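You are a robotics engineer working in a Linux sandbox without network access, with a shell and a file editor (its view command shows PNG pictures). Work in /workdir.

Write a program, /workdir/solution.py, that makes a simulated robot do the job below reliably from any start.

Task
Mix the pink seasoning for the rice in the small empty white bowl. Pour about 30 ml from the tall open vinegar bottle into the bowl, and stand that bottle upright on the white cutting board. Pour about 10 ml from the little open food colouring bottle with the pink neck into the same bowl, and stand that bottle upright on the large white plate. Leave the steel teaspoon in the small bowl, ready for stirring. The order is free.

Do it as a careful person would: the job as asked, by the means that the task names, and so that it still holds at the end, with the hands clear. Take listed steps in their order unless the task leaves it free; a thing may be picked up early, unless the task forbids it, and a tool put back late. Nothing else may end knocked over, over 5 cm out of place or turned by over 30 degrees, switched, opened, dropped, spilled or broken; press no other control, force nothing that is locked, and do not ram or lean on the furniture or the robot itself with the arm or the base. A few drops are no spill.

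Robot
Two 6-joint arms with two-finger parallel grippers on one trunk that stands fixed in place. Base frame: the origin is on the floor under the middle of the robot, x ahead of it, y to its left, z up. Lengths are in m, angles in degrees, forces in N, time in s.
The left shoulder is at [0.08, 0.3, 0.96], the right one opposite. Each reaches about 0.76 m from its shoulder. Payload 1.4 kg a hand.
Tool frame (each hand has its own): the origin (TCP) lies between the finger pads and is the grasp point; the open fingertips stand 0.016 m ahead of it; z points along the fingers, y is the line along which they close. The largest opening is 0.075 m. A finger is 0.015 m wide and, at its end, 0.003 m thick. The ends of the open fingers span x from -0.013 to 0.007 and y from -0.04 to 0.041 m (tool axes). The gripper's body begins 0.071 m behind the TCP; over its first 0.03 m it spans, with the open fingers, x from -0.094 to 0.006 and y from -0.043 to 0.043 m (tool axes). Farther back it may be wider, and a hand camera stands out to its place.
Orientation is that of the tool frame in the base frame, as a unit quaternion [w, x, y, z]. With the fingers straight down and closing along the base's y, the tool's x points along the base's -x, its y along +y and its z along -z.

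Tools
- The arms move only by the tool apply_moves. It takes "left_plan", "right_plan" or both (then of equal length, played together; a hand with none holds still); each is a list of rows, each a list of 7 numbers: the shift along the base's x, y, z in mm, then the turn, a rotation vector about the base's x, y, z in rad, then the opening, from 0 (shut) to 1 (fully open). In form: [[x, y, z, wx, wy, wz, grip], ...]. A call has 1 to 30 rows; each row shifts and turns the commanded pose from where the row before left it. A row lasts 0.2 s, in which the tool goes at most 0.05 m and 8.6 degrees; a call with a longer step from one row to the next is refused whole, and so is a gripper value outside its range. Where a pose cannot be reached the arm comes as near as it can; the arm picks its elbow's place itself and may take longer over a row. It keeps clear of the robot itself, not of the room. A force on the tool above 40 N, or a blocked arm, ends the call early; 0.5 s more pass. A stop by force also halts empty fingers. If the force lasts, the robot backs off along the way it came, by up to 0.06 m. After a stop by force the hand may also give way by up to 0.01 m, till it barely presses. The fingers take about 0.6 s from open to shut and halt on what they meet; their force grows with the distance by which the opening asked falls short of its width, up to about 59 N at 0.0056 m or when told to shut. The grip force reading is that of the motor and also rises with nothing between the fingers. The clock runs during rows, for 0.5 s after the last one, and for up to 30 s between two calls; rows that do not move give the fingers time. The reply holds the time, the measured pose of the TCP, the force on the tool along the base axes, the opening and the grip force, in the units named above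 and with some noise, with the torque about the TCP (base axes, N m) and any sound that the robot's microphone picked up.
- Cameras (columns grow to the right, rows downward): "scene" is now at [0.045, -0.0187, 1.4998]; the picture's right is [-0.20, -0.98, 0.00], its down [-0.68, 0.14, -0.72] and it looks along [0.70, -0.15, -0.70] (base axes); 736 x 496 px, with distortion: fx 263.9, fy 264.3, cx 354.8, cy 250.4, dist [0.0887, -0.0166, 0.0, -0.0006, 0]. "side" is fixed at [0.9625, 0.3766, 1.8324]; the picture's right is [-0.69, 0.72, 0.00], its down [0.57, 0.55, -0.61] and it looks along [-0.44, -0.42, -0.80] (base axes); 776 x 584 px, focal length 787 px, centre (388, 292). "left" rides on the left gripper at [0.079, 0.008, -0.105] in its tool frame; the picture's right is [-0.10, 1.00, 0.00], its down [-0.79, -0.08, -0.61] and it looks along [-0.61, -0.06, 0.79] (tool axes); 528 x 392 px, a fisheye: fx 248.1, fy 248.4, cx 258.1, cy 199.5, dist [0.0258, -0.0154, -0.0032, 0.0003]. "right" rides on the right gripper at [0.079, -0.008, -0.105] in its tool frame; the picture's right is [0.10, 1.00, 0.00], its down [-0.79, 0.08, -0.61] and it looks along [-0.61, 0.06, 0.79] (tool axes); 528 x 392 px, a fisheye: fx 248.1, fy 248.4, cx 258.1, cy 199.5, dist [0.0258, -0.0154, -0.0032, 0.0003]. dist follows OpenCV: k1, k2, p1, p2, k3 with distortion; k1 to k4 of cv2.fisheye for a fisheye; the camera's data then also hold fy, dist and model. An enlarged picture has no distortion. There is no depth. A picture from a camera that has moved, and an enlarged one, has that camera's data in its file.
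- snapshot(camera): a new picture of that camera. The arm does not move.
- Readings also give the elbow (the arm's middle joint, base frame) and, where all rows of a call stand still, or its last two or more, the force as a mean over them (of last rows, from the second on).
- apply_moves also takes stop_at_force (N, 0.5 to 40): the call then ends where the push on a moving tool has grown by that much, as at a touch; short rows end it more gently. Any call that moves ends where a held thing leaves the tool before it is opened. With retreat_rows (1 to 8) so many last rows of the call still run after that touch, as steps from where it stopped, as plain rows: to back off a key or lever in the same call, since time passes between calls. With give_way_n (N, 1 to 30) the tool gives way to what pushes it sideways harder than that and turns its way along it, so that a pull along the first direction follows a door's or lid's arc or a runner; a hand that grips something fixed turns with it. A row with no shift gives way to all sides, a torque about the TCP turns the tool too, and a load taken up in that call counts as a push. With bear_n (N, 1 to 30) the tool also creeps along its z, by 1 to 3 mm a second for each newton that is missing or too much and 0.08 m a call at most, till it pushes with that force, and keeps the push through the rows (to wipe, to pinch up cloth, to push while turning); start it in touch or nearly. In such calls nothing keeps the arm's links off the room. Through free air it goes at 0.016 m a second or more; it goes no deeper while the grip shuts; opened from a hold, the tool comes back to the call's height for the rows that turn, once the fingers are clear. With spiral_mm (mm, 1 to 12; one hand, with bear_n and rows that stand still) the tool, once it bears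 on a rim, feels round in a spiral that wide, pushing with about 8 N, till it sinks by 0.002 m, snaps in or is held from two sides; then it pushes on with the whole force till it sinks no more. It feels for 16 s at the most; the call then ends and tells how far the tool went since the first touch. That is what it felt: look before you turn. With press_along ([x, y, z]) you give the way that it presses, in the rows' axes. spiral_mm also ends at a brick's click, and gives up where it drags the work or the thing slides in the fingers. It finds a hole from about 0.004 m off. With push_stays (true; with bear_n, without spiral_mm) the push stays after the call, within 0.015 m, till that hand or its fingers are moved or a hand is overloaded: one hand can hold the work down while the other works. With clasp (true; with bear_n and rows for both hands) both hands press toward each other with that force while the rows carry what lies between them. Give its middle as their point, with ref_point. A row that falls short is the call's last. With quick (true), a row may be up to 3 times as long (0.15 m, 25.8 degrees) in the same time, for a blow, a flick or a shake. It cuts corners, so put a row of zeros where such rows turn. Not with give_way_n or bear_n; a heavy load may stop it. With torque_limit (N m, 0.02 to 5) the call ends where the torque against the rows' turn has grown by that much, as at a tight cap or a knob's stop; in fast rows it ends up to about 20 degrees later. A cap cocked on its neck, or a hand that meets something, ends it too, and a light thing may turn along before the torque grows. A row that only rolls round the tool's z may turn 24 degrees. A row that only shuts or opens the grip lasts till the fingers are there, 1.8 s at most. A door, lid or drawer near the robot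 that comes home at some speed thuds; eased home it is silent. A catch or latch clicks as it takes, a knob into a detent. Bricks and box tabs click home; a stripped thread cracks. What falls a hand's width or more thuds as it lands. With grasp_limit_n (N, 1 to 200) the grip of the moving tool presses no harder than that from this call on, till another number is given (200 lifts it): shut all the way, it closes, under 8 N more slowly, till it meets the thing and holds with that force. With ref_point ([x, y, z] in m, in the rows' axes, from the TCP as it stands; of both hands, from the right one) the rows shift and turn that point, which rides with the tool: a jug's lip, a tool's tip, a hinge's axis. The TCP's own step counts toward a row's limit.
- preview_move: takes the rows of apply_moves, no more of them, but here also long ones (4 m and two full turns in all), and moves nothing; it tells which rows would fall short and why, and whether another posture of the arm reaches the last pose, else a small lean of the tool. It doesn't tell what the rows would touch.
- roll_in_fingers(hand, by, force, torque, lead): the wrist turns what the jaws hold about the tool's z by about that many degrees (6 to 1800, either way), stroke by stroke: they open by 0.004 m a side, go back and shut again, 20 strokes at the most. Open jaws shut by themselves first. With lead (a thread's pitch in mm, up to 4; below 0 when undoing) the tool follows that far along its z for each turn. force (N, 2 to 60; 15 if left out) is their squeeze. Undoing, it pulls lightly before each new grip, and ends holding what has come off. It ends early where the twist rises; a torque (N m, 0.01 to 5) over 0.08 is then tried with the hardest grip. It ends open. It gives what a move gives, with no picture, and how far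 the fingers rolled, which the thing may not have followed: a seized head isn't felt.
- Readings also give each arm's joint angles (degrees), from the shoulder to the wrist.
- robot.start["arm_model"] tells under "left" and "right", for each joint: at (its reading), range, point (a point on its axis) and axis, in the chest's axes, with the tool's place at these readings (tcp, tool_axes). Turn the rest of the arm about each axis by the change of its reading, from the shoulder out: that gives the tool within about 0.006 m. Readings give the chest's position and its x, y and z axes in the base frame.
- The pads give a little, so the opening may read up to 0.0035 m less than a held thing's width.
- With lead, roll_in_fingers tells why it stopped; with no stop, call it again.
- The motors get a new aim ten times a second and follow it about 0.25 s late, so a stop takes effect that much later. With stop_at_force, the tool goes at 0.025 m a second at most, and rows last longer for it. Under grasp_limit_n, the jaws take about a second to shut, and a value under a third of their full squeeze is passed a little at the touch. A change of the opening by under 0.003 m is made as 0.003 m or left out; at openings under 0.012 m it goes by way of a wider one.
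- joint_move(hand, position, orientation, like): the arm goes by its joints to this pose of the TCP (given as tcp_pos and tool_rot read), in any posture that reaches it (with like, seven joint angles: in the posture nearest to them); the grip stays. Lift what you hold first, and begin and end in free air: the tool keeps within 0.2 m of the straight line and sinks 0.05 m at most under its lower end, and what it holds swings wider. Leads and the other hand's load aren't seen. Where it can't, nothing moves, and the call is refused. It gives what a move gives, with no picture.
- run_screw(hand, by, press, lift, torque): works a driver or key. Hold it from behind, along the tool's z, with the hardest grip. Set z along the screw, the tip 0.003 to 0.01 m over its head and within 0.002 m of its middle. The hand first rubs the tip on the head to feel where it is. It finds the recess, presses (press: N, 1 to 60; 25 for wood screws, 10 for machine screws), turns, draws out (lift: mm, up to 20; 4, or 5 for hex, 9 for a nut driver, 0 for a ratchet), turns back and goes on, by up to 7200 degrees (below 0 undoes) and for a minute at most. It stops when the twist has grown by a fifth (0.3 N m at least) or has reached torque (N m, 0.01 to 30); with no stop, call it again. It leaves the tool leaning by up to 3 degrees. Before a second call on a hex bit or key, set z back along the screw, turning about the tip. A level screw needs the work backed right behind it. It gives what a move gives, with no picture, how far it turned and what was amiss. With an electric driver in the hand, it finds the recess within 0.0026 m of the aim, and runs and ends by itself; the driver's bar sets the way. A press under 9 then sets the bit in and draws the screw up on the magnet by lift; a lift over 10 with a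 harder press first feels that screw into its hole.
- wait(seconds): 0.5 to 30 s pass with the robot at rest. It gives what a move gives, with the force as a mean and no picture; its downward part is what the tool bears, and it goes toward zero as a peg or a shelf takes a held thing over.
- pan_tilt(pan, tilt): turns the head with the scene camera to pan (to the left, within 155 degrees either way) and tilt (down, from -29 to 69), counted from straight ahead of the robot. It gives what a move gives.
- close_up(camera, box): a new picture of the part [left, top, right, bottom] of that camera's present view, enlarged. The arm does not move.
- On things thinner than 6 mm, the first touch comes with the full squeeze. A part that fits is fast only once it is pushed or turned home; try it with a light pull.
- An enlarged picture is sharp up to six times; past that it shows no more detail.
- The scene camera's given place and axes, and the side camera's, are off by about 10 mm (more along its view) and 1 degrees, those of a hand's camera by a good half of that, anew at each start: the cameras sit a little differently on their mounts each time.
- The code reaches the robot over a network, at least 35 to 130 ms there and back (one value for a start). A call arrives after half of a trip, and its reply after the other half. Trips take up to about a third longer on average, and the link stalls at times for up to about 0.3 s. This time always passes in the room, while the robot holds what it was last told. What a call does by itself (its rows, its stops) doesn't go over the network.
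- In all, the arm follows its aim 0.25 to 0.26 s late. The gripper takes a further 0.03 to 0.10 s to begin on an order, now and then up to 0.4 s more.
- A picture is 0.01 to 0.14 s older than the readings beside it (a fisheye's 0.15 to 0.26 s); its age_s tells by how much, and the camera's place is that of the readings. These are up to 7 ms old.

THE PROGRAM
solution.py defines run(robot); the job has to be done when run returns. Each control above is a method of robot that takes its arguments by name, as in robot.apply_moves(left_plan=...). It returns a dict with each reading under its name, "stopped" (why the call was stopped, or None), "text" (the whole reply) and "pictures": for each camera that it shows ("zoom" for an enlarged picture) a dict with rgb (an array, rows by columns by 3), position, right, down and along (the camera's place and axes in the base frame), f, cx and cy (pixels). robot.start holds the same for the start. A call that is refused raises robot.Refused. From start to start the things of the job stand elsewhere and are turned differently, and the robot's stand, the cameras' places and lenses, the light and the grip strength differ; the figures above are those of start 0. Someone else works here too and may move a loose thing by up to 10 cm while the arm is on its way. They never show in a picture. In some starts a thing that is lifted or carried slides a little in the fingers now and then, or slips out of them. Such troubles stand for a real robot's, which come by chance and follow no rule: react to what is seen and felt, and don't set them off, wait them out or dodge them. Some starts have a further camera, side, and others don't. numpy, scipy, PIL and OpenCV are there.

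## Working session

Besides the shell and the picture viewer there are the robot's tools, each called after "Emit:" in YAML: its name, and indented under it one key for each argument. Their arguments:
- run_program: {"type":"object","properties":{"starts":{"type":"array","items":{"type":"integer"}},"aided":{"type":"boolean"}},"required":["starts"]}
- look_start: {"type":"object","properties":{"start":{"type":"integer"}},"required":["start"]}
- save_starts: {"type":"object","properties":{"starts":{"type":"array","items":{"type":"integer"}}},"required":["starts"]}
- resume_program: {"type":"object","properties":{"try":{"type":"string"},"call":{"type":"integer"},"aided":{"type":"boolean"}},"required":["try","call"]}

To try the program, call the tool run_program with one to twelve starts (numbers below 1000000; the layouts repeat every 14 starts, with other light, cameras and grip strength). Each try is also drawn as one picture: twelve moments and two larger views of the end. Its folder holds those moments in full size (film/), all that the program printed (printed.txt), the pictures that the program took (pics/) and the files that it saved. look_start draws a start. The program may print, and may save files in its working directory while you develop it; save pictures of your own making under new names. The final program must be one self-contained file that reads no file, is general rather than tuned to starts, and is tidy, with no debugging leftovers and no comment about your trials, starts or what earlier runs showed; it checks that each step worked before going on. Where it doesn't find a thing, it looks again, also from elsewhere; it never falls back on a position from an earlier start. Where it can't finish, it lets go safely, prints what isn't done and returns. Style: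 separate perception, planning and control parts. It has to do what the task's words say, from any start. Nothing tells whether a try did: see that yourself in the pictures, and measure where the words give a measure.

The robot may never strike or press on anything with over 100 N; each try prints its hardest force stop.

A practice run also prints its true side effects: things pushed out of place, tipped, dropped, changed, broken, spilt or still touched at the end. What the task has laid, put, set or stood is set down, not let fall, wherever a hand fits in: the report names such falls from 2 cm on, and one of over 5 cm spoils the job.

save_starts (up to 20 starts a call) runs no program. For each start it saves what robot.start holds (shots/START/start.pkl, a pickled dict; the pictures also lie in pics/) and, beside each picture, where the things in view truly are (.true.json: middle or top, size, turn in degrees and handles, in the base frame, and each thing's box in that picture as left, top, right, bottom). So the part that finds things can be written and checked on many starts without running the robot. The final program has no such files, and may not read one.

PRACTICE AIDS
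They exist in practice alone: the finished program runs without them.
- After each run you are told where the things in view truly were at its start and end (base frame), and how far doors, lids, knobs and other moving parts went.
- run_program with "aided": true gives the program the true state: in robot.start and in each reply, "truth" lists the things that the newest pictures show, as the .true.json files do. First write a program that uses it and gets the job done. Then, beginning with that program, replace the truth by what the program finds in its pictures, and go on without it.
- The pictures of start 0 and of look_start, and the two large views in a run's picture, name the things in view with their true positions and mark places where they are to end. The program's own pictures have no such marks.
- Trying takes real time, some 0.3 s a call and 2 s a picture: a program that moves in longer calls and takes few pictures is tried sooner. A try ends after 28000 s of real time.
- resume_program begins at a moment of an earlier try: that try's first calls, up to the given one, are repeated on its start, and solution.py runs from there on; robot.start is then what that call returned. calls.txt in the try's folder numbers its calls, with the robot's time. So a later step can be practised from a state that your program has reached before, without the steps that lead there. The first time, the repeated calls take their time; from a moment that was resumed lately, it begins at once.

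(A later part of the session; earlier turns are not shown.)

```bash
cd /workdir && sed -n 1,330p solution.py
```

```text
"""Mix the pink rice seasoning: dose two bottles into the bowl, put them away, add the spoon.

Parts: the things, geometry, perception, planning, control and the job itself.
Lengths are in m, angles in degrees, volumes in ml. Poses are 4x4 matrices, and most functions
take whole stacks of them.
"""
from dataclasses import dataclass, replace
from typing import Callable

import cv2
import numpy as np
from numpy.linalg import inv, norm
from scipy.ndimage import gaussian_filter1d, map_coordinates
from scipy.spatial.transform import Rotation


class Setback(Exception):
    """A step did not work; the job looks again and repeats it."""


class GiveUp(Exception):
    """The job cannot be finished."""


# ======================================================================================
# The things
# ======================================================================================

COUNTER = 0.900
BOARD_SIZE, BOARD_TOP = np.array([0.264, 0.380]), 0.011
PLATE_RADIUS, PLATE_RIM, PLATE_FLAT, PLATE_TOP = 0.100, 0.019, 0.058, 0.006
BOWL_RADIUS, BOWL_RIM, BOWL_FLOOR = 0.0583, 0.059, 0.008
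BOWL_INSIDE = np.array([(0.0, 0.0074), (0.016, 0.0075), (0.024, 0.0092), (0.0293, 0.0118), (0.034, 0.0146),
                        (0.0375, 0.0173), (0.040, 0.0197), (0.0431, 0.0236), (0.0453, 0.0277),
                        (0.0486, 0.0345), (0.0520, 0.0470)])  # radius and height
BOWL_BENDS = ((0.0539, 0.0385, (0.28, 0.5)), (0.0422, 0.016, (0.56, 1.3)))  # outside: radius, height, slopes
DARK_FROM = 0.0015  # the pool looks fully dark only where it is deeper than this
SPOON_LENGTH = 0.140


@dataclass(frozen=True)
class Bottle:
    name: str
    radius: float
    height: float
    mouth: float          # radius of the lip
    ring: tuple           # radius and height of the coloured neck ring
    stripes: tuple        # heights of the label's two stripes
    absorbs: int          # the colour channel in which ring and stripes are dark
    weight: float         # N
    squeeze: float        # N
    grips: tuple          # TCP beyond the axis, TCP above the foot, pitch of the tool, cost
    dose: float
    per_degree: float     # ml that each further degree brings above the lip
    drains: float         # the part of that which runs out in one short pour
    goal: str


COLOURING = Bottle(
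    "colouring", radius=0.0153, height=0.086, mouth=0.009, ring=(0.0105, 0.0672), stripes=(0.0168, 0.0417),
    absorbs=1, weight=0.8, squeeze=40, dose=10.0, per_degree=1.5, drains=0.9, goal="plate",
    grips=((-0.003, 0.046, 33, 0), (-0.003, 0.044, 38, 0), (-0.004, 0.051, 29, 0.3), (-0.004, 0.057, 30, 1)))
VINEGAR = Bottle(
    "vinegar", radius=0.029, height=0.198, mouth=0.013, ring=(0.0142, 0.1815), stripes=(0.0326, 0.100),
    absorbs=2, weight=4.5, squeeze=200, dose=30.0, per_degree=22, drains=0.31, goal="board",
    grips=((0.005, 0.094, 16, 0), (0.005, 0.089, 23, 0), (0.001, 0.105, 8, 0.8)))

BOTTLES = {bottle.name: bottle for bottle in (COLOURING, VINEGAR)}
CAPS = {"pink cap": COLOURING, "yellow cap": VINEGAR}

# What a thing takes up, as upright rings in its own frame: x, height, ring radius, thickness.
BULK = {
    "vinegar": [(0, z, 0, t) for z, t in ((0.015, 0.032), (0.04, 0.031), (0.065, 0.031),
                                          (0.09, 0.031), (0.115, 0.030), (0.14, 0.024),
                                          (0.165, 0.018), (0.186, 0.018))],
    "colouring": [(0, z, 0, t) for z, t in ((0.009, 0.018), (0.03, 0.018), (0.05, 0.017),
                                            (0.068, 0.013), (0.079, 0.011))],
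    "bowl": [(0, z, r, 0.005) for r, z in ((0.056, 0.057), (0.054, 0.047), (0.051, 0.036),
                                           (0.047, 0.025), (0.040, 0.015), (0.030, 0.007))],
    "plate": [(0, 0.015, 0.096, 0.005), (0, 0.010, 0.084, 0.006), (0, 0.005, 0.071, 0.006)],
    "spoon": [(0.012, 0.002, 0, 0.012), (0.031, 0.002, 0, 0.013)]
             + [(x, 0.007, 0, 0.007) for x in (0.055, 0.075, 0.095, 0.115, 0.133)],
    "yellow cap": [(0, 0.008, 0.008, 0.010)],
    "pink cap": [(0, 0.008, 0.004, 0.010)],
}


# ======================================================================================
# Geometry
# ======================================================================================

X, Y, Z = range(3)
HANDS = ("left", "right")
SHOULDER = {"left": np.array([0.06, 0.3, 0.96]), "right": np.array([0.06, -0.3, 0.96])}
UPPER_ARM, FOREARM, WRIST, FLANGE = 0.264, (0.245, 0.060), 0.074, (0.044, 0.0, 0.1663)
JOINT_MIN = np.array([-140, -88, 2, -88, -88, -118])
JOINT_MAX = np.array([140, 118, 175, 88, 88, 118])
OPENING = 0.075


def shift(x=0.0, y=0.0, z=0.0):
    offset = np.stack(np.broadcast_arrays(x, y, z), -1)
    pose = np.tile(np.eye(4), offset.shape[:-1] + (1, 1))
    pose[..., :3, 3] = offset
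    return pose


def turn(axis, degrees):
    angle = np.radians(degrees)
    i, j = (axis + 1) % 3, (axis + 2) % 3
    pose = np.tile(np.eye(4), np.shape(angle) + (1, 1))
    pose[..., i, i] = pose[..., j, j] = np.cos(angle)
    pose[..., j, i], pose[..., i, j] = np.sin(angle), -np.sin(angle)
    return pose


LEVEL_TOOL = turn(Y, 90)  # fingers along +x, camera below


def place(pose):
    return pose[..., :3, 3]


def carry(pose, points):
    """The points of a frame, in the frame that its pose is given in."""
    return points @ np.swapaxes(pose[..., :3, :3], -1, -2) + pose[..., None, :3, 3]


def heading(vector):
    return np.degrees(np.arctan2(vector[..., 1], vector[..., 0]))


def tilt(pose):
    return np.degrees(np.arccos(np.clip(pose[..., 2, 2], -1, 1)))


def apart(a, b):
    """Distance of two poses over the counter."""
    return norm(place(a)[..., :2] - place(b)[..., :2], axis=-1)


def step_between(a, b):
    """Shift and rotation vector (rad) that lead from pose a to pose b."""
    return place(b) - place(a), Rotation.from_matrix(b[:3, :3] @ a[:3, :3].T).as_rotvec()


def stepped(pose, move, spin):
    result = shift(*move) @ pose
    result[:3, :3] = Rotation.from_rotvec(spin).as_matrix() @ pose[:3, :3]
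    return result


def circle(radius, z, degrees):
    angle = np.radians(degrees)
    return np.stack(np.broadcast_arrays(radius * np.cos(angle), radius * np.sin(angle), z), -1)


def grid(*axes):
    """All combinations of the given values, one flat array for each axis."""
    return [values.ravel() for values in np.meshgrid(*axes, indexing="ij")]


def on_board(board, points, margin):
    local = carry(inv(board), points)
    return (np.abs(local[..., :2]) < BOARD_SIZE / 2 - margin).all(-1)


def links(hand, joints):
    """Poses of the forearm, the wrist and the tool."""
    q = np.moveaxis(joints, -1, 0)
    forearm = (shift(*SHOULDER[hand]) @ turn(Z, q[0]) @ shift(0.02) @ turn(Y, q[1])
               @ shift(z=UPPER_ARM) @ turn(Y, q[2] - 90))
    wrist = forearm @ shift(FOREARM[0], 0, FOREARM[1]) @ turn(Y, q[3]) @ shift(WRIST)
    return forearm, wrist, wrist @ turn(Z, q[4]) @ turn(X, q[5]) @ LEVEL_TOOL @ shift(*FLANGE)


def joints_for(hand, tool):
    """Joint angles for a tool pose, or for the nearest within reach, and the room left (degrees, or 2 mm)."""
    wrist = place(tool @ inv(shift(*FLANGE))) - SHOULDER[hand]
    yaw = heading(wrist)
    local = turn(Z, -yaw) @ tool @ LEVEL_TOOL.T
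    pitch = np.arctan2(-local[..., 2, 0], local[..., 0, 0])
    swing = np.arcsin(np.clip(local[..., 1, 0], -1, 1))
    roll = np.arctan2(-local[..., 1, 2], local[..., 1, 1])
    out = norm(wrist[..., :2], axis=-1) - 0.02 - WRIST * np.cos(pitch)
    up = wrist[..., 2] + WRIST * np.sin(pitch)
    forearm = np.hypot(*FOREARM)
    spare = UPPER_ARM + forearm - np.hypot(out, up)
    out, up = np.array([out, up]) * (1 + np.minimum(spare - 0.002, 0) / np.hypot(out, up))
    span = np.hypot(out, up)
    cosine = (span ** 2 + UPPER_ARM ** 2 - forearm ** 2) / (2 * span * UPPER_ARM)
    rise = np.arctan2(up, out) + np.arccos(np.clip(cosine, -1, 1))
    dip = (np.arctan2(FOREARM[1], FOREARM[0])
           - np.arctan2(up - UPPER_ARM * np.sin(rise), out - UPPER_ARM * np.cos(rise)))
    joints = np.stack([yaw, *np.degrees([np.pi / 2 - rise, dip + rise, pitch - dip, swing, roll])], -1)
    room = np.minimum(joints - JOINT_MIN, JOINT_MAX - joints).min(-1)
    return joints, np.minimum(room, spare * 500)


def within_reach(hand, tools):
    """The nearest poses that the arm can take; they give up a little of their turn to keep their place."""
    for part in (0.25,) * 15 + (1,):
        joints = joints_for(hand, tools)[0]
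        reached = links(hand, joints + part * (np.clip(joints, JOINT_MIN + 1, JOINT_MAX - 1) - joints))[2]
        tools = shift(*(place(tools) - place(reached)).T) @ reached
    return reached


def hand_balls(opening):
    """Balls (x, y, z, radius) in the tool frame that cover the gripper and its camera."""
    finger = ((0, 0.011, 0.005), (-0.003, 0, 0.007), (-0.002, -0.015, 0.008), (-0.018, -0.015, 0.008),
              (-0.004, -0.032, 0.011), (-0.033, -0.03, 0.008), (-0.006, -0.052, 0.015),
              (-0.03, -0.052, 0.013), (-0.055, -0.05, 0.011), (-0.082, -0.055, 0.009))
    return np.array([(x, side * (opening / 2 + 0.8 * r), z, r) for side in (1, -1) for x, z, r in finger]
                    + [(x, y, -0.076, 0.015) for x in (-0.083, -0.057, -0.031, -0.005)
                       for y in (-0.032, 0, 0.032)]
                    + [(-0.044, 0, z, 0.034) for z in (-0.105, -0.14, -0.175)]
                    + [(x, 0, -0.12, 0.011) for x in (0, 0.02, 0.04, 0.06)]
                    + [(0.087, 0, -0.116, 0.021)])


FINGER_EDGE = np.array([(-0.005, 0, 0.016), (-0.049, 0, -0.031), (-0.093, 0, -0.051)])
WRIST_BALLS = np.array([(0, 0, 0.055, 0.042), (-0.04, 0, 0.01, 0.04), (-WRIST, 0, 0, 0.045)])
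FOREARM_BALLS = np.array([(FOREARM[0] * t, 0, FOREARM[1] * t, 0.045) for t in (0, 0.2, 0.4, 0.6, 0.8)])


# ======================================================================================
# Perception
# ======================================================================================

class View:
    """A picture with its camera: lens data, and the camera's pose (x right, y down, z ahead)."""

    def __init__(self, picture, pose=None):
        self.picture = picture
        self.rgb = np.asarray(picture["rgb"], np.float32)
        self.focal = np.array([picture["f"], picture.get("fy", picture["f"])], float)
        self.centre = np.array([picture["cx"], picture["cy"]], float)
        self.pose = self.given_pose(picture) if pose is None else pose

    @staticmethod
    def given_pose(picture):
        pose = shift(*picture["position"])
        axes = np.array([picture["right"], picture["down"], picture["along"]], float)
        pose[:3, :3] = Rotation.from_matrix(axes.T).as_matrix()
        return pose

    def pixels(self, points):
        local = (points - place(self.pose)) @ self.pose[:3, :3]
        aside, ahead = local[..., :2], local[..., 2:]
        k = self.picture.get("dist")
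        if self.picture.get("model") == "fisheye":
            out = np.maximum(norm(aside, axis=-1, keepdims=True), 1e-9)
            angle = np.arctan2(out, ahead)
            flat = aside / out * angle * np.polyval([*k[::-1], 1], angle ** 2)
        else:
            flat = aside / np.maximum(ahead, 1e-3)
            if k is not None:
                flat = flat * np.polyval([k[4], k[1], k[0], 1], (flat ** 2).sum(-1, keepdims=True))
        return flat * self.focal + self.centre

    def shows(self, pixels):
        return ((pixels > 1) & (pixels < np.subtract(self.rgb.shape[1::-1], 2))).all(-1)

    def sample(self, image, points):
        """The values of an image of this view at the given points of the room."""
        pixels = self.pixels(points)
        return map_coordinates(image, (pixels[..., 1], pixels[..., 0]), order=1, mode="nearest")

    def box_round(self, points):
        """The box round these points, cut to the picture."""
        pixels = self.pixels(points).reshape(-1, 2)
        size = np.array(self.rgb.shape[1::-1])
        low = np.clip(pixels.min(0), 0, size - 24)
        return [int(value) for value in (*low, *np.clip(pixels.max(0), low + 24, size))]


def joined(views, focal=900.0):
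    """One picture from enlarged parts of the same camera's view."""
    corners = np.array([(np.array([(0, 0), view.rgb.shape[1::-1]]) - view.centre) / view.focal for view in views])
    low, high = corners[:, 0].min(0) * focal, corners[:, 1].max(0) * focal
    size = tuple(int(value) for value in high - low)
    total = np.zeros((*size[::-1], 4), np.float32)
    for view in views:
        scale = focal / view.focal
        matrix = np.c_[np.diag(scale), -low - view.centre * scale]
        inside = np.pad(np.ones(np.subtract(view.rgb.shape[:2], 2), np.float32), 1)
        weight = cv2.distanceTransform(inside.astype(np.uint8), cv2.DIST_L1, 3)[..., None]
        total += cv2.warpAffine(np.concatenate([view.rgb * weight, weight], -1), matrix, size)
    rgb = total[..., :3] / np.maximum(total[..., 3:], 1e-3)
    return View({"rgb": rgb, "f": focal, "cx": -low[0], "cy": -low[1]}, views[0].pose)


# ---- general tools: find a shape roughly in a plan view, then fit its lines exactly ----

def brightness(view):
    return np.log(view.rgb.mean(-1) + 10)


def tint(view, absorbed):
    """How much darker one colour channel is than both others: green for pink, blue for yellow."""
    others = np.delete(view.rgb, absorbed, -1).min(-1)
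    return np.log((others + 30) / (view.rgb[..., absorbed] + 30))


def best_of(matches):
    return max(matches, key=lambda match: match[0])


def blurred(image, cells):
    return cv2.GaussianBlur(image, (0, 0), cells)


class PlanView:
    """What a camera sees on one level, laid out as a map of a part of the counter."""

    def __init__(self, view, z, area, margin, cell):
        self.cell = cell
        x, y = (np.arange(low - margin, high + margin, cell) for low, high in area.T)
        self.points = np.stack(np.broadcast_arrays(x[:, None], y, z), -1)
        self.searched = ((self.points[..., :2] >= area[0]) & (self.points[..., :2] <= area[1])).all(-1)
        self.pixels = view.pixels(self.points).astype(np.float32)
        self.inside = view.shows(self.pixels)

    def of(self, image):
        return cv2.remap(image, self.pixels, None, cv2.INTER_LINEAR, borderMode=cv2.BORDER_REPLICATE)

    def best_match(self, evidence, parts, turns=(0,)):
        """The score and pose at which the weakest part of a shape fits best.
```

Emit:
run_program:
  starts: [225,226,239,240,241,242,243,244,245,246,247,248]

```text
start 225: the program ran to its end; ended at 403 s after 251 calls; force stops 0; side effects: none; picture: runs/034_start225/film.png
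truly, at the start (base frame, m): rice vinegar bottle middle [0.526, -0.28, 0.999], turned 117.0 degrees; small rice bowl middle [0.552, -0.116, 0.93], turned 173.0 degrees; board top [0.765, -0.07, 0.911], turned -88.0 degrees; food colouring bottle middle [0.42, 0.016, 0.943], turned 169.0 degrees; serving plate top [0.435, 0.205, 0.906], turned 89.0 degrees; teaspoon middle [0.379, -0.257, 0.907], turned 92.0 degrees; serving plate middle [0.435, 0.205, 0.91], turned 89.0 degrees; vinegar cap middle [0.5, -0.45, 0.908], turned -90.0 degrees; right unit drawer middle [0.577, -0.35, 0.78], slid to 0.0 (shut 0.0, open 0.475); colouring cap middle [0.6, 0.28, 0.908], turned -90.0 degrees; left middle cupboard door middle [0.379, 0.574, 0.51], turned to 0.0 degrees (shut 0.0, open 108.0)
truly, at the end (base frame, m): rice vinegar bottle middle [0.718, -0.161, 1.01], turned 108.0 degrees; small rice bowl middle [0.552, -0.116, 0.93], turned 173.0 degrees; board top [0.765, -0.07, 0.911], turned -89.0 degrees; food colouring bottle middle [0.438, 0.214, 0.949], turned 178.0 degrees; serving plate top [0.435, 0.205, 0.906], turned 89.0 degrees; teaspoon middle [0.59, -0.114, 0.951], turned -175.0 degrees; vinegar cap middle [0.5, -0.45, 0.908], turned -90.0 degrees
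truly, parts that move: right unit drawer slides from 0 (shut) to 475 (open) mm: 0 at the start, 0 to 0 on the way, 0 at the end; left middle cupboard door turns from 0 (shut) to 108 (open) degrees: 0 at the start, 0 to 0 on the way, 0 at the end; lunch box catch turns from 0 (shut) to 100 (open) degrees: 0 at the start, 0 to 0 on the way, 0 at the end
Done: 9.6 of 10 ml colouring poured
Done: colouring bottle on the plate
Done: 27.9 of 30 ml vinegar poured
Done: vinegar bottle on the board
Done: spoon in the bowl

start 226: the program ran to its end; ended at 364 s after 228 calls; force stops 0; side effects: none; picture: runs/034_start226/film.png
truly, at the start (base frame, m): rice vinegar bottle middle [0.568, -0.224, 0.999], turned -75.0 degrees; small rice bowl middle [0.529, -0.008, 0.93], turned -125.0 degrees; board top [0.765, 0.03, 0.911], turned -88.0 degrees; food colouring bottle middle [0.482, 0.126, 0.943], turned 71.0 degrees; serving plate top [0.52, 0.27, 0.906], turned -90.0 degrees; teaspoon middle [0.372, 0.066, 0.907], turned -75.0 degrees; serving plate middle [0.52, 0.27, 0.91], turned -90.0 degrees; vinegar cap middle [0.5, -0.35, 0.908], turned -90.0 degrees; right unit drawer middle [0.577, -0.25, 0.78], slid to 0.0 (shut 0.0, open 0.475); colouring cap middle [0.6, 0.38, 0.908], turned -90.0 degrees; right middle cupboard door middle [0.379, 0.226, 0.51], turned to 0.0 degrees (shut 0.0, open 108.0)
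truly, at the end (base frame, m): rice vinegar bottle middle [0.705, -0.066, 1.01], turned -57.0 degrees; small rice bowl middle [0.529, -0.008, 0.93], turned -125.0 degrees; board top [0.765, 0.03, 0.911], turned -88.0 degrees; food colouring bottle middle [0.525, 0.266, 0.949], turned 99.0 degrees; serving plate top [0.52, 0.27, 0.906], turned -90.0 degrees; teaspoon middle [0.56, 0.016, 0.951], turned -121.0 degrees
truly, parts that move: right unit drawer slides from 0 (shut) to 475 (open) mm: 0 at the start, 0 to 0 on the way, 0 at the end; right middle cupboard door turns from 0 (shut) to 108 (open) degrees: 0 at the start, 0 to 0 on the way, 0 at the end; lunch box catch turns from 0 (shut) to 100 (open) degrees: 0 at the start, 0 to 0 on the way, 0 at the end; lunch box lid turns from 0 (shut) to 105 (open) degrees: -0 at the start, -0 to -0 on the way, -0 at the end
Done: 8.9 of 10 ml colouring poured
Done: colouring bottle on the plate
Done: 29.0 of 30 ml vinegar poured
Done: vinegar bottle on the board
Done: spoon in the bowl

start 239: the program ran to its end; ended at 390 s after 241 calls; force stops 0; side effects: none; picture: runs/034_start239/film.png
truly, at the start (base frame, m): rice vinegar bottle middle [0.526, -0.28, 0.999], turned 117.0 degrees; small rice bowl middle [0.552, -0.116, 0.93], turned 173.0 degrees; board top [0.765, -0.07, 0.911], turned -88.0 degrees; food colouring bottle middle [0.42, 0.016, 0.943], turned 169.0 degrees; serving plate top [0.435, 0.205, 0.906], turned 89.0 degrees; teaspoon middle [0.379, -0.257, 0.907], turned 92.0 degrees; serving plate middle [0.435, 0.205, 0.91], turned 89.0 degrees; vinegar cap middle [0.5, -0.45, 0.908], turned -90.0 degrees; right unit drawer middle [0.577, -0.35, 0.78], slid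 to 0.0 (shut 0.0, open 0.475); colouring cap middle [0.6, 0.28, 0.908], turned -90.0 degrees; left middle cupboard door middle [0.379, 0.574, 0.51], turned to 0.0 degrees (shut 0.0, open 108.0)
truly, at the end (base frame, m): rice vinegar bottle middle [0.712, -0.149, 1.01], turned 107.0 degrees; small rice bowl middle [0.552, -0.116, 0.93], turned 173.0 degrees; board top [0.765, -0.07, 0.911], turned -89.0 degrees; food colouring bottle middle [0.436, 0.213, 0.949], turned 177.0 degrees; serving plate top [0.435, 0.205, 0.906], turned 89.0 degrees; teaspoon middle [0.588, -0.105, 0.95], turned -178.0 degrees; vinegar cap middle [0.5, -0.45, 0.908], turned -90.0 degrees
truly, parts that move: right unit drawer slides from 0 (shut) to 475 (open) mm: 0 at the start, 0 to 0 on the way, 0 at the end; left middle cupboard door turns from 0 (shut) to 108 (open) degrees: 0 at the start, 0 to 0 on the way, 0 at the end; lunch box catch turns from 0 (shut) to 100 (open) degrees: 0 at the start, 0 to 0 on the way, 0 at the end
Done: 9.5 of 10 ml colouring poured
Done: colouring bottle on the plate
Done: 35.4 of 30 ml vinegar poured
Done: vinegar bottle on the board
Done: spoon in the bowl

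start 240: the program ran to its end; ended at 358 s after 225 calls; force stops 0; side effects: none; picture: runs/034_start240/film.png
truly, at the start (base frame, m): rice vinegar bottle middle [0.568, -0.224, 0.999], turned -75.0 degrees; small rice bowl middle [0.529, -0.008, 0.93], turned -125.0 degrees; board top [0.765, 0.03, 0.911], turned -88.0 degrees; food colouring bottle middle [0.482, 0.126, 0.943], turned 71.0 degrees; serving plate top [0.52, 0.27, 0.906], turned -90.0 degrees; teaspoon middle [0.372, 0.066, 0.907], turned -75.0 degrees; serving plate middle [0.52, 0.27, 0.91], turned -90.0 degrees; vinegar cap middle [0.5, -0.35, 0.908], turned -90.0 degrees; right unit drawer middle [0.577, -0.25, 0.78], slid to 0.0 (shut 0.0, open 0.475); colouring cap middle [0.6, 0.38, 0.908], turned -90.0 degrees; right middle cupboard door middle [0.379, 0.226, 0.51], turned to 0.0 degrees (shut 0.0, open 108.0)
truly, at the end (base frame, m): rice vinegar bottle middle [0.718, -0.071, 1.01], turned -60.0 degrees; small rice bowl middle [0.529, -0.008, 0.93], turned -125.0 degrees; board top [0.765, 0.03, 0.911], turned -89.0 degrees; food colouring bottle middle [0.527, 0.266, 0.949], turned 108.0 degrees; serving plate top [0.52, 0.27, 0.906], turned -90.0 degrees; teaspoon middle [0.557, 0.025, 0.953], turned -134.0 degrees
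truly, parts that move: right unit drawer slides from 0 (shut) to 475 (open) mm: 0 at the start, 0 to 0 on the way, 0 at the end; right middle cupboard door turns from 0 (shut) to 108 (open) degrees: 0 at the start, 0 to 0 on the way, 0 at the end; lunch box catch turns from 0 (shut) to 100 (open) degrees: 0 at the start, 0 to 0 on the way, 0 at the end; lunch box lid turns from 0 (shut) to 105 (open) degrees: -0 at the start, -0 to -0 on the way, -0 at the end
Done: 9.2 of 10 ml colouring poured
Done: colouring bottle on the plate
Done: 28.0 of 30 ml vinegar poured
Done: vinegar bottle on the board
Done: spoon in the bowl

start 241: the program ran to its end; ended at 490 s after 295 calls; force stops 0; side effects: none; picture: runs/034_start241/film.png
truly, at the start (base frame, m): rice vinegar bottle middle [0.547, -0.33, 0.999], turned -12.0 degrees; small rice bowl middle [0.524, -0.128, 0.93], turned 158.0 degrees; board top [0.765, -0.02, 0.911], turned -88.0 degrees; food colouring bottle middle [0.546, 0.04, 0.943], turned -7.0 degrees; serving plate top [0.445, 0.232, 0.906], turned 112.0 degrees; teaspoon middle [0.418, -0.164, 0.907], turned -89.0 degrees; serving plate middle [0.445, 0.232, 0.91], turned 112.0 degrees; vinegar cap middle [0.5, -0.4, 0.908], turned -90.0 degrees; right unit drawer middle [0.577, -0.3, 0.78], slid to 0.0 (shut 0.0, open 0.475); colouring cap middle [0.6, 0.33, 0.908], turned -90.0 degrees; right middle cupboard door middle [0.379, 0.176, 0.51], turned to 0.0 degrees (shut 0.0, open 108.0)
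truly, at the end (base frame, m): rice vinegar bottle middle [0.703, -0.158, 1.01], turned 19.0 degrees; small rice bowl middle [0.524, -0.128, 0.93], turned 158.0 degrees; board top [0.765, -0.02, 0.911], turned -88.0 degrees; food colouring bottle middle [0.455, 0.227, 0.949], turned 37.0 degrees; serving plate top [0.445, 0.232, 0.906], turned 112.0 degrees; teaspoon middle [0.557, -0.11, 0.95], turned -150.0 degrees; vinegar cap middle [0.5, -0.4, 0.908], turned -90.0 degrees
truly, parts that move: right unit drawer slides from 0 (shut) to 475 (open) mm: 0 at the start, 0 to 0 on the way, 0 at the end; right middle cupboard door turns from 0 (shut) to 108 (open) degrees: 0 at the start, 0 to 0 on the way, 0 at the end; lunch box catch turns from 0 (shut) to 100 (open) degrees: 0 at the start, 0 to 0 on the way, 0 at the end; lunch box lid turns from 0 (shut) to 105 (open) degrees: -0 at the start, -0 to -0 on the way, -0 at the end
Trying again: the colouring is not quite where it was expected
Trying again: the bowl is not seen where it was
Trying again: the right arm has stopped in row 10 (right hand): the held thing left the tool; the commanded pose is now the measured one
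Done: 9.4 of 10 ml colouring poured
Done: colouring bottle on the plate
Done: 28.9 of 30 ml vinegar poured
Done: vinegar bottle on the board
Done: spoon in the bowl

start 242: the program ran to its end; ended at 409 s after 261 calls; force stops 0; side effects: none; picture: runs/034_start242/film.png
truly, at the start (base frame, m): rice vinegar bottle middle [0.692, -0.32, 0.999], turned 90.0 degrees; small rice bowl middle [0.57, -0.035, 0.93], turned 4.0 degrees; board top [0.815, -0.02, 0.911], turned -88.0 degrees; food colouring bottle middle [0.425, 0.054, 0.943], turned 75.0 degrees; serving plate top [0.487, 0.273, 0.906], turned -20.0 degrees; teaspoon middle [0.507, -0.195, 0.907], turned -1.0 degrees; serving plate middle [0.487, 0.273, 0.91], turned -20.0 degrees; vinegar cap middle [0.55, -0.4, 0.908], turned -90.0 degrees; right unit drawer middle [0.627, -0.3, 0.78], slid to 0.0 (shut 0.0, open 0.475); colouring cap middle [0.65, 0.33, 0.908], turned -90.0 degrees; right middle cupboard door middle [0.429, 0.176, 0.51], turned to 0.0 degrees (shut 0.0, open 108.0)
truly, at the end (base frame, m): rice vinegar bottle middle [0.753, -0.118, 1.01], turned 114.0 degrees; small rice bowl middle [0.57, -0.035, 0.93], turned 4.0 degrees; board top [0.815, -0.02, 0.911], turned -89.0 degrees; food colouring bottle middle [0.494, 0.271, 0.949], turned 104.0 degrees; serving plate top [0.487, 0.273, 0.906], turned -20.0 degrees; teaspoon middle [0.547, -0.007, 0.95], turned -34.0 degrees
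truly, parts that move: right unit drawer slides from 0 (shut) to 475 (open) mm: 0 at the start, 0 to 0 on the way, 0 at the end; right middle cupboard door turns from 0 (shut) to 108 (open) degrees: 0 at the start, 0 to 0 on the way, 0 at the end; lunch box catch turns from 0 (shut) to 100 (open) degrees: 0 at the start, 0 to 0 on the way, 0 at the end; lunch box lid turns from 0 (shut) to 105 (open) degrees: -0 at the start, -0 to -0 on the way, -0 at the end
Trying again: the fingers have missed the spoon
Done: 9.9 of 10 ml colouring poured
Done: colouring bottle on the plate
Done: 29.7 of 30 ml vinegar poured
Done: vinegar bottle on the board
Done: spoon in the bowl

start 243: the program ran to its end; ended at 398 s after 249 calls; force stops 0; side effects: none; picture: runs/034_start243/film.png
truly, at the start (base frame, m): rice vinegar bottle middle [0.44, -0.271, 0.999], turned 11.0 degrees; small rice bowl middle [0.537, -0.008, 0.93], turned -87.0 degrees; board top [0.765, 0.03, 0.911], turned -88.0 degrees; food colouring bottle middle [0.579, 0.129, 0.943], turned 61.0 degrees; serving plate top [0.52, 0.27, 0.906], turned -90.0 degrees; teaspoon middle [0.393, -0.082, 0.907], turned -143.0 degrees; vinegar cap middle [0.5, -0.35, 0.908], turned -90.0 degrees; serving plate middle [0.52, 0.27, 0.91], turned -90.0 degrees; colouring cap middle [0.6, 0.38, 0.908], turned -90.0 degrees; right unit drawer middle [0.577, -0.25, 0.78], slid to 0.0 (shut 0.0, open 0.475); right middle cupboard door middle [0.379, 0.226, 0.51], turned to 0.0 degrees (shut 0.0, open 108.0)
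truly, at the end (base frame, m): rice vinegar bottle middle [0.713, -0.063, 1.01], turned 34.0 degrees; small rice bowl middle [0.537, -0.008, 0.93], turned -87.0 degrees; board top [0.765, 0.03, 0.911], turned -89.0 degrees; food colouring bottle middle [0.525, 0.268, 0.949], turned 62.0 degrees; serving plate top [0.52, 0.27, 0.906], turned -90.0 degrees; teaspoon middle [0.571, 0.017, 0.952], turned -149.0 degrees
truly, parts that move: right unit drawer slides from 0 (shut) to 475 (open) mm: 0 at the start, 0 to 0 on the way, 0 at the end; right middle cupboard door turns from 0 (shut) to 108 (open) degrees: 0 at the start, 0 to 0 on the way, 0 at the end; lunch box catch turns from 0 (shut) to 100 (open) degrees: 0 at the start, 0 to 0 on the way, 0 at the end
Done: 10.2 of 10 ml colouring poured
Done: colouring bottle on the plate
Done: 31.4 of 30 ml vinegar poured
Done: vinegar bottle on the board
Done: spoon in the bowl

start 244: the program ran to its end; ended at 513 s after 308 calls; force stops 0; side effects: none; picture: runs/034_start244/film.png
truly, at the start (base frame, m): rice vinegar bottle middle [0.582, -0.207, 0.999], turned -82.0 degrees; small rice bowl middle [0.521, -0.063, 0.93], turned 21.0 degrees; board top [0.765, 0.03, 0.911], turned -88.0 degrees; food colouring bottle middle [0.563, 0.077, 0.943], turned -152.0 degrees; serving plate top [0.428, 0.366, 0.906], turned 75.0 degrees; teaspoon middle [0.385, 0.074, 0.907], turned 97.0 degrees; vinegar cap middle [0.5, -0.35, 0.908], turned -90.0 degrees; serving plate middle [0.428, 0.366, 0.91], turned 75.0 degrees; right unit drawer middle [0.577, -0.25, 0.78], slid to 0.0 (shut 0.0, open 0.475); colouring cap middle [0.6, 0.38, 0.908], turned -90.0 degrees
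truly, at the end (base frame, m): rice vinegar bottle middle [0.702, -0.082, 1.01], turned -71.0 degrees; small rice bowl middle [0.521, -0.063, 0.93], turned 21.0 degrees; board top [0.765, 0.03, 0.911], turned -88.0 degrees; food colouring bottle middle [0.435, 0.37, 0.949], turned -107.0 degrees; serving plate top [0.428, 0.366, 0.906], turned 75.0 degrees; teaspoon middle [0.545, -0.091, 0.95], turned 120.0 degrees; serving plate middle [0.428, 0.366, 0.91], turned 75.0 degrees; vinegar cap middle [0.5, -0.35, 0.908], turned -90.0 degrees
truly, parts that move: right unit drawer slides from 0 (shut) to 475 (open) mm: 0 at the start, 0 to 0 on the way, 0 at the end; lunch box catch turns from 0 (shut) to 100 (open) degrees: 0 at the start, 0 to 0 on the way, 0 at the end; lunch box lid turns from 0 (shut) to 105 (open) degrees: -0 at the start, -0 to -0 on the way, -0 at the end; right middle cupboard door turns from 0 (shut) to 108 (open) degrees: 0 at the start, 0 to 0 on the way, 0 at the end
Trying again: the right arm has stopped in row 1 (right hand): the held thing left the tool; the commanded pose is now the measured one
Trying again: the left arm has stopped in row 9 (left hand): the held thing left the tool; the commanded pose is now the measured one
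Done: 9.1 of 10 ml colouring poured
Done: colouring bottle on the plate
Done: 37.0 of 30 ml vinegar poured
Done: vinegar bottle on the board
Done: spoon in the bowl

start 245: the program ran to its end; ended at 515 s after 307 calls; force stops 0; side effects: none; picture: runs/034_start245/film.png
truly, at the start (base frame, m): rice vinegar bottle middle [0.687, -0.268, 0.999], turned 53.0 degrees; small rice bowl middle [0.563, -0.138, 0.93], turned 70.0 degrees; board top [0.815, -0.02, 0.911], turned -88.0 degrees; food colouring bottle middle [0.648, 0.002, 0.943], turned -78.0 degrees; serving plate top [0.488, 0.258, 0.906], turned 174.0 degrees; teaspoon middle [0.414, -0.032, 0.907], turned -98.0 degrees; serving plate middle [0.488, 0.258, 0.91], turned 174.0 degrees; vinegar cap middle [0.55, -0.4, 0.908], turned -90.0 degrees; right unit drawer middle [0.627, -0.3, 0.78], slid to 0.0 (shut 0.0, open 0.475); colouring cap middle [0.65, 0.33, 0.908], turned -90.0 degrees; right middle cupboard door middle [0.429, 0.176, 0.51], turned to 0.0 degrees (shut 0.0, open 108.0)
truly, at the end (base frame, m): rice vinegar bottle middle [0.732, 0.115, 1.01], turned 91.0 degrees; small rice bowl middle [0.563, -0.138, 0.93], turned 70.0 degrees; board top [0.815, -0.02, 0.911], turned -89.0 degrees; food colouring bottle middle [0.466, 0.246, 0.949], turned -49.0 degrees; serving plate top [0.488, 0.258, 0.906], turned 174.0 degrees; teaspoon middle [0.593, -0.13, 0.948], turned -163.0 degrees
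truly, parts that move: right unit drawer slides from 0 (shut) to 475 (open) mm: 0 at the start, 0 to 0 on the way, 0 at the end; right middle cupboard door turns from 0 (shut) to 108 (open) degrees: 0 at the start, 0 to 0 on the way, 0 at the end; lunch box catch turns from 0 (shut) to 100 (open) degrees: 0 at the start, 0 to 0 on the way, 0 at the end; lunch box lid turns from 0 (shut) to 105 (open) degrees: -0 at the start, -0 to -0 on the way, -0 at the end
Done: 9.7 of 10 ml colouring poured
Done: colouring bottle on the plate
Done: 29.3 of 30 ml vinegar poured
Done: vinegar bottle on the board
Done: spoon in the bowl

start 246: the program ran to its end; ended at 409 s after 248 calls; force stops 0; side effects: none; picture: runs/034_start246/film.png
truly, at the start (base frame, m): rice vinegar bottle middle [0.44, -0.178, 0.999], turned -157.0 degrees; small rice bowl middle [0.524, -0.049, 0.93], turned 66.0 degrees; board top [0.765, 0.03, 0.911], turned -88.0 degrees; food colouring bottle middle [0.584, 0.116, 0.943], turned 26.0 degrees; serving plate top [0.468, 0.379, 0.906], turned -95.0 degrees; teaspoon middle [0.41, -0.05, 0.907], turned -90.0 degrees; vinegar cap middle [0.5, -0.35, 0.908], turned -90.0 degrees; serving plate middle [0.468, 0.379, 0.91], turned -95.0 degrees; right unit drawer middle [0.577, -0.25, 0.78], slid to 0.0 (shut 0.0, open 0.475); colouring cap middle [0.6, 0.38, 0.908], turned -90.0 degrees; right middle cupboard door middle [0.379, 0.226, 0.51], turned to 0.0 degrees (shut 0.0, open 108.0)
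truly, at the end (base frame, m): rice vinegar bottle middle [0.71, 0.085, 1.01], turned -134.0 degrees; small rice bowl middle [0.524, -0.049, 0.93], turned 66.0 degrees; board top [0.765, 0.03, 0.911], turned -89.0 degrees; food colouring bottle middle [0.474, 0.371, 0.949], turned 54.0 degrees; serving plate top [0.468, 0.379, 0.906], turned -95.0 degrees; teaspoon middle [0.547, -0.021, 0.949], turned -148.0 degrees; serving plate middle [0.468, 0.379, 0.91], turned -95.0 degrees; vinegar cap middle [0.5, -0.35, 0.908], turned -90.0 degrees
truly, parts that move: right unit drawer slides from 0 (shut) to 475 (open) mm: 0 at the start, 0 to 0 on the way, 0 at the end; right middle cupboard door turns from 0 (shut) to 108 (open) degrees: 0 at the start, 0 to 0 on the way, 0 at the end
Done: 9.4 of 10 ml colouring poured
Done: colouring bottle on the plate
Done: 29.9 of 30 ml vinegar poured
Done: vinegar bottle on the board
Done: spoon in the bowl

start 247: the program ran to its end; ended at 383 s after 244 calls; force stops 0; side effects: none; picture: runs/034_start247/film.png
truly, at the start (base frame, m): rice vinegar bottle middle [0.558, -0.1, 0.999], turned 16.0 degrees; small rice bowl middle [0.519, 0.055, 0.93], turned 121.0 degrees; board top [0.765, 0.03, 0.911], turned -88.0 degrees; food colouring bottle middle [0.391, 0.064, 0.943], turned -163.0 degrees; serving plate top [0.52, 0.27, 0.906], turned -90.0 degrees; teaspoon middle [0.418, -0.108, 0.907], turned 81.0 degrees; serving plate middle [0.52, 0.27, 0.91], turned -90.0 degrees; vinegar cap middle [0.5, -0.35, 0.908], turned -90.0 degrees; right unit drawer middle [0.577, -0.25, 0.78], slid to 0.0 (shut 0.0, open 0.475); colouring cap middle [0.6, 0.38, 0.908], turned -90.0 degrees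; right middle cupboard door middle [0.379, 0.226, 0.51], turned to 0.0 degrees (shut 0.0, open 108.0)
truly, at the end (base frame, m): rice vinegar bottle middle [0.71, -0.054, 1.01], turned -14.0 degrees; small rice bowl middle [0.519, 0.055, 0.93], turned 121.0 degrees; board top [0.765, 0.03, 0.911], turned -89.0 degrees; food colouring bottle middle [0.527, 0.269, 0.949], turned -146.0 degrees; serving plate top [0.52, 0.27, 0.906], turned -90.0 degrees; teaspoon middle [0.491, 0.071, 0.948], turned -36.0 degrees
truly, parts that move: right unit drawer slides from 0 (shut) to 475 (open) mm: 0 at the start, 0 to 0 on the way, 0 at the end; right middle cupboard door turns from 0 (shut) to 108 (open) degrees: 0 at the start, 0 to 0 on the way, 0 at the end; lunch box catch turns from 0 (shut) to 100 (open) degrees: 0 at the start, 0 to 0 on the way, 0 at the end
Done: 9.3 of 10 ml colouring poured
Done: colouring bottle on the plate
Done: 36.8 of 30 ml vinegar poured
Done: vinegar bottle on the board
Done: spoon in the bowl

start 248: the program ran to its end; ended at 517 s after 326 calls; force stops 0; side effects: none; picture: runs/034_start248/film.png
truly, at the start (base frame, m): rice vinegar bottle middle [0.528, -0.256, 0.999], turned -111.0 degrees; small rice bowl middle [0.6, -0.107, 0.93], turned 179.0 degrees; board top [0.815, -0.02, 0.911], turned -88.0 degrees; food colouring bottle middle [0.512, 0.001, 0.943], turned 116.0 degrees; serving plate top [0.464, 0.208, 0.906], turned -1.0 degrees; teaspoon middle [0.441, -0.05, 0.907], turned 101.0 degrees; serving plate middle [0.464, 0.208, 0.91], turned -1.0 degrees; vinegar cap middle [0.55, -0.4, 0.908], turned -90.0 degrees; right unit drawer middle [0.627, -0.3, 0.78], slid to 0.0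 (shut 0.0, open 0.475); colouring cap middle [0.65, 0.33, 0.908], turned -90.0 degrees; right middle cupboard door middle [0.429, 0.176, 0.51], turned to 0.0 degrees (shut 0.0, open 108.0)
truly, at the end (base frame, m): rice vinegar bottle middle [0.753, 0.101, 1.01], turned -65.0 degrees; small rice bowl middle [0.6, -0.107, 0.93], turned 179.0 degrees; board top [0.815, -0.02, 0.911], turned -88.0 degrees; food colouring bottle middle [0.456, 0.214, 0.949], turned 147.0 degrees; serving plate top [0.464, 0.208, 0.906], turned -1.0 degrees; teaspoon middle [0.625, -0.079, 0.95], turned -126.0 degrees
truly, parts that move: right unit drawer slides from 0 (shut) to 475 (open) mm: 0 at the start, 0 to 0 on the way, 0 at the end; right middle cupboard door turns from 0 (shut) to 108 (open) degrees: 0 at the start, 0 to 0 on the way, 0 at the end; lunch box catch turns from 0 (shut) to 100 (open) degrees: 0 at the start, 0 to 0 on the way, 0 at the end
Trying again: the colouring is not quite where it was expected
Done: 10.0 of 10 ml colouring poured
Done: colouring bottle on the plate
Done: 27.3 of 30 ml vinegar poured
Done: vinegar bottle on the board
Done: spoon in the bowl
```

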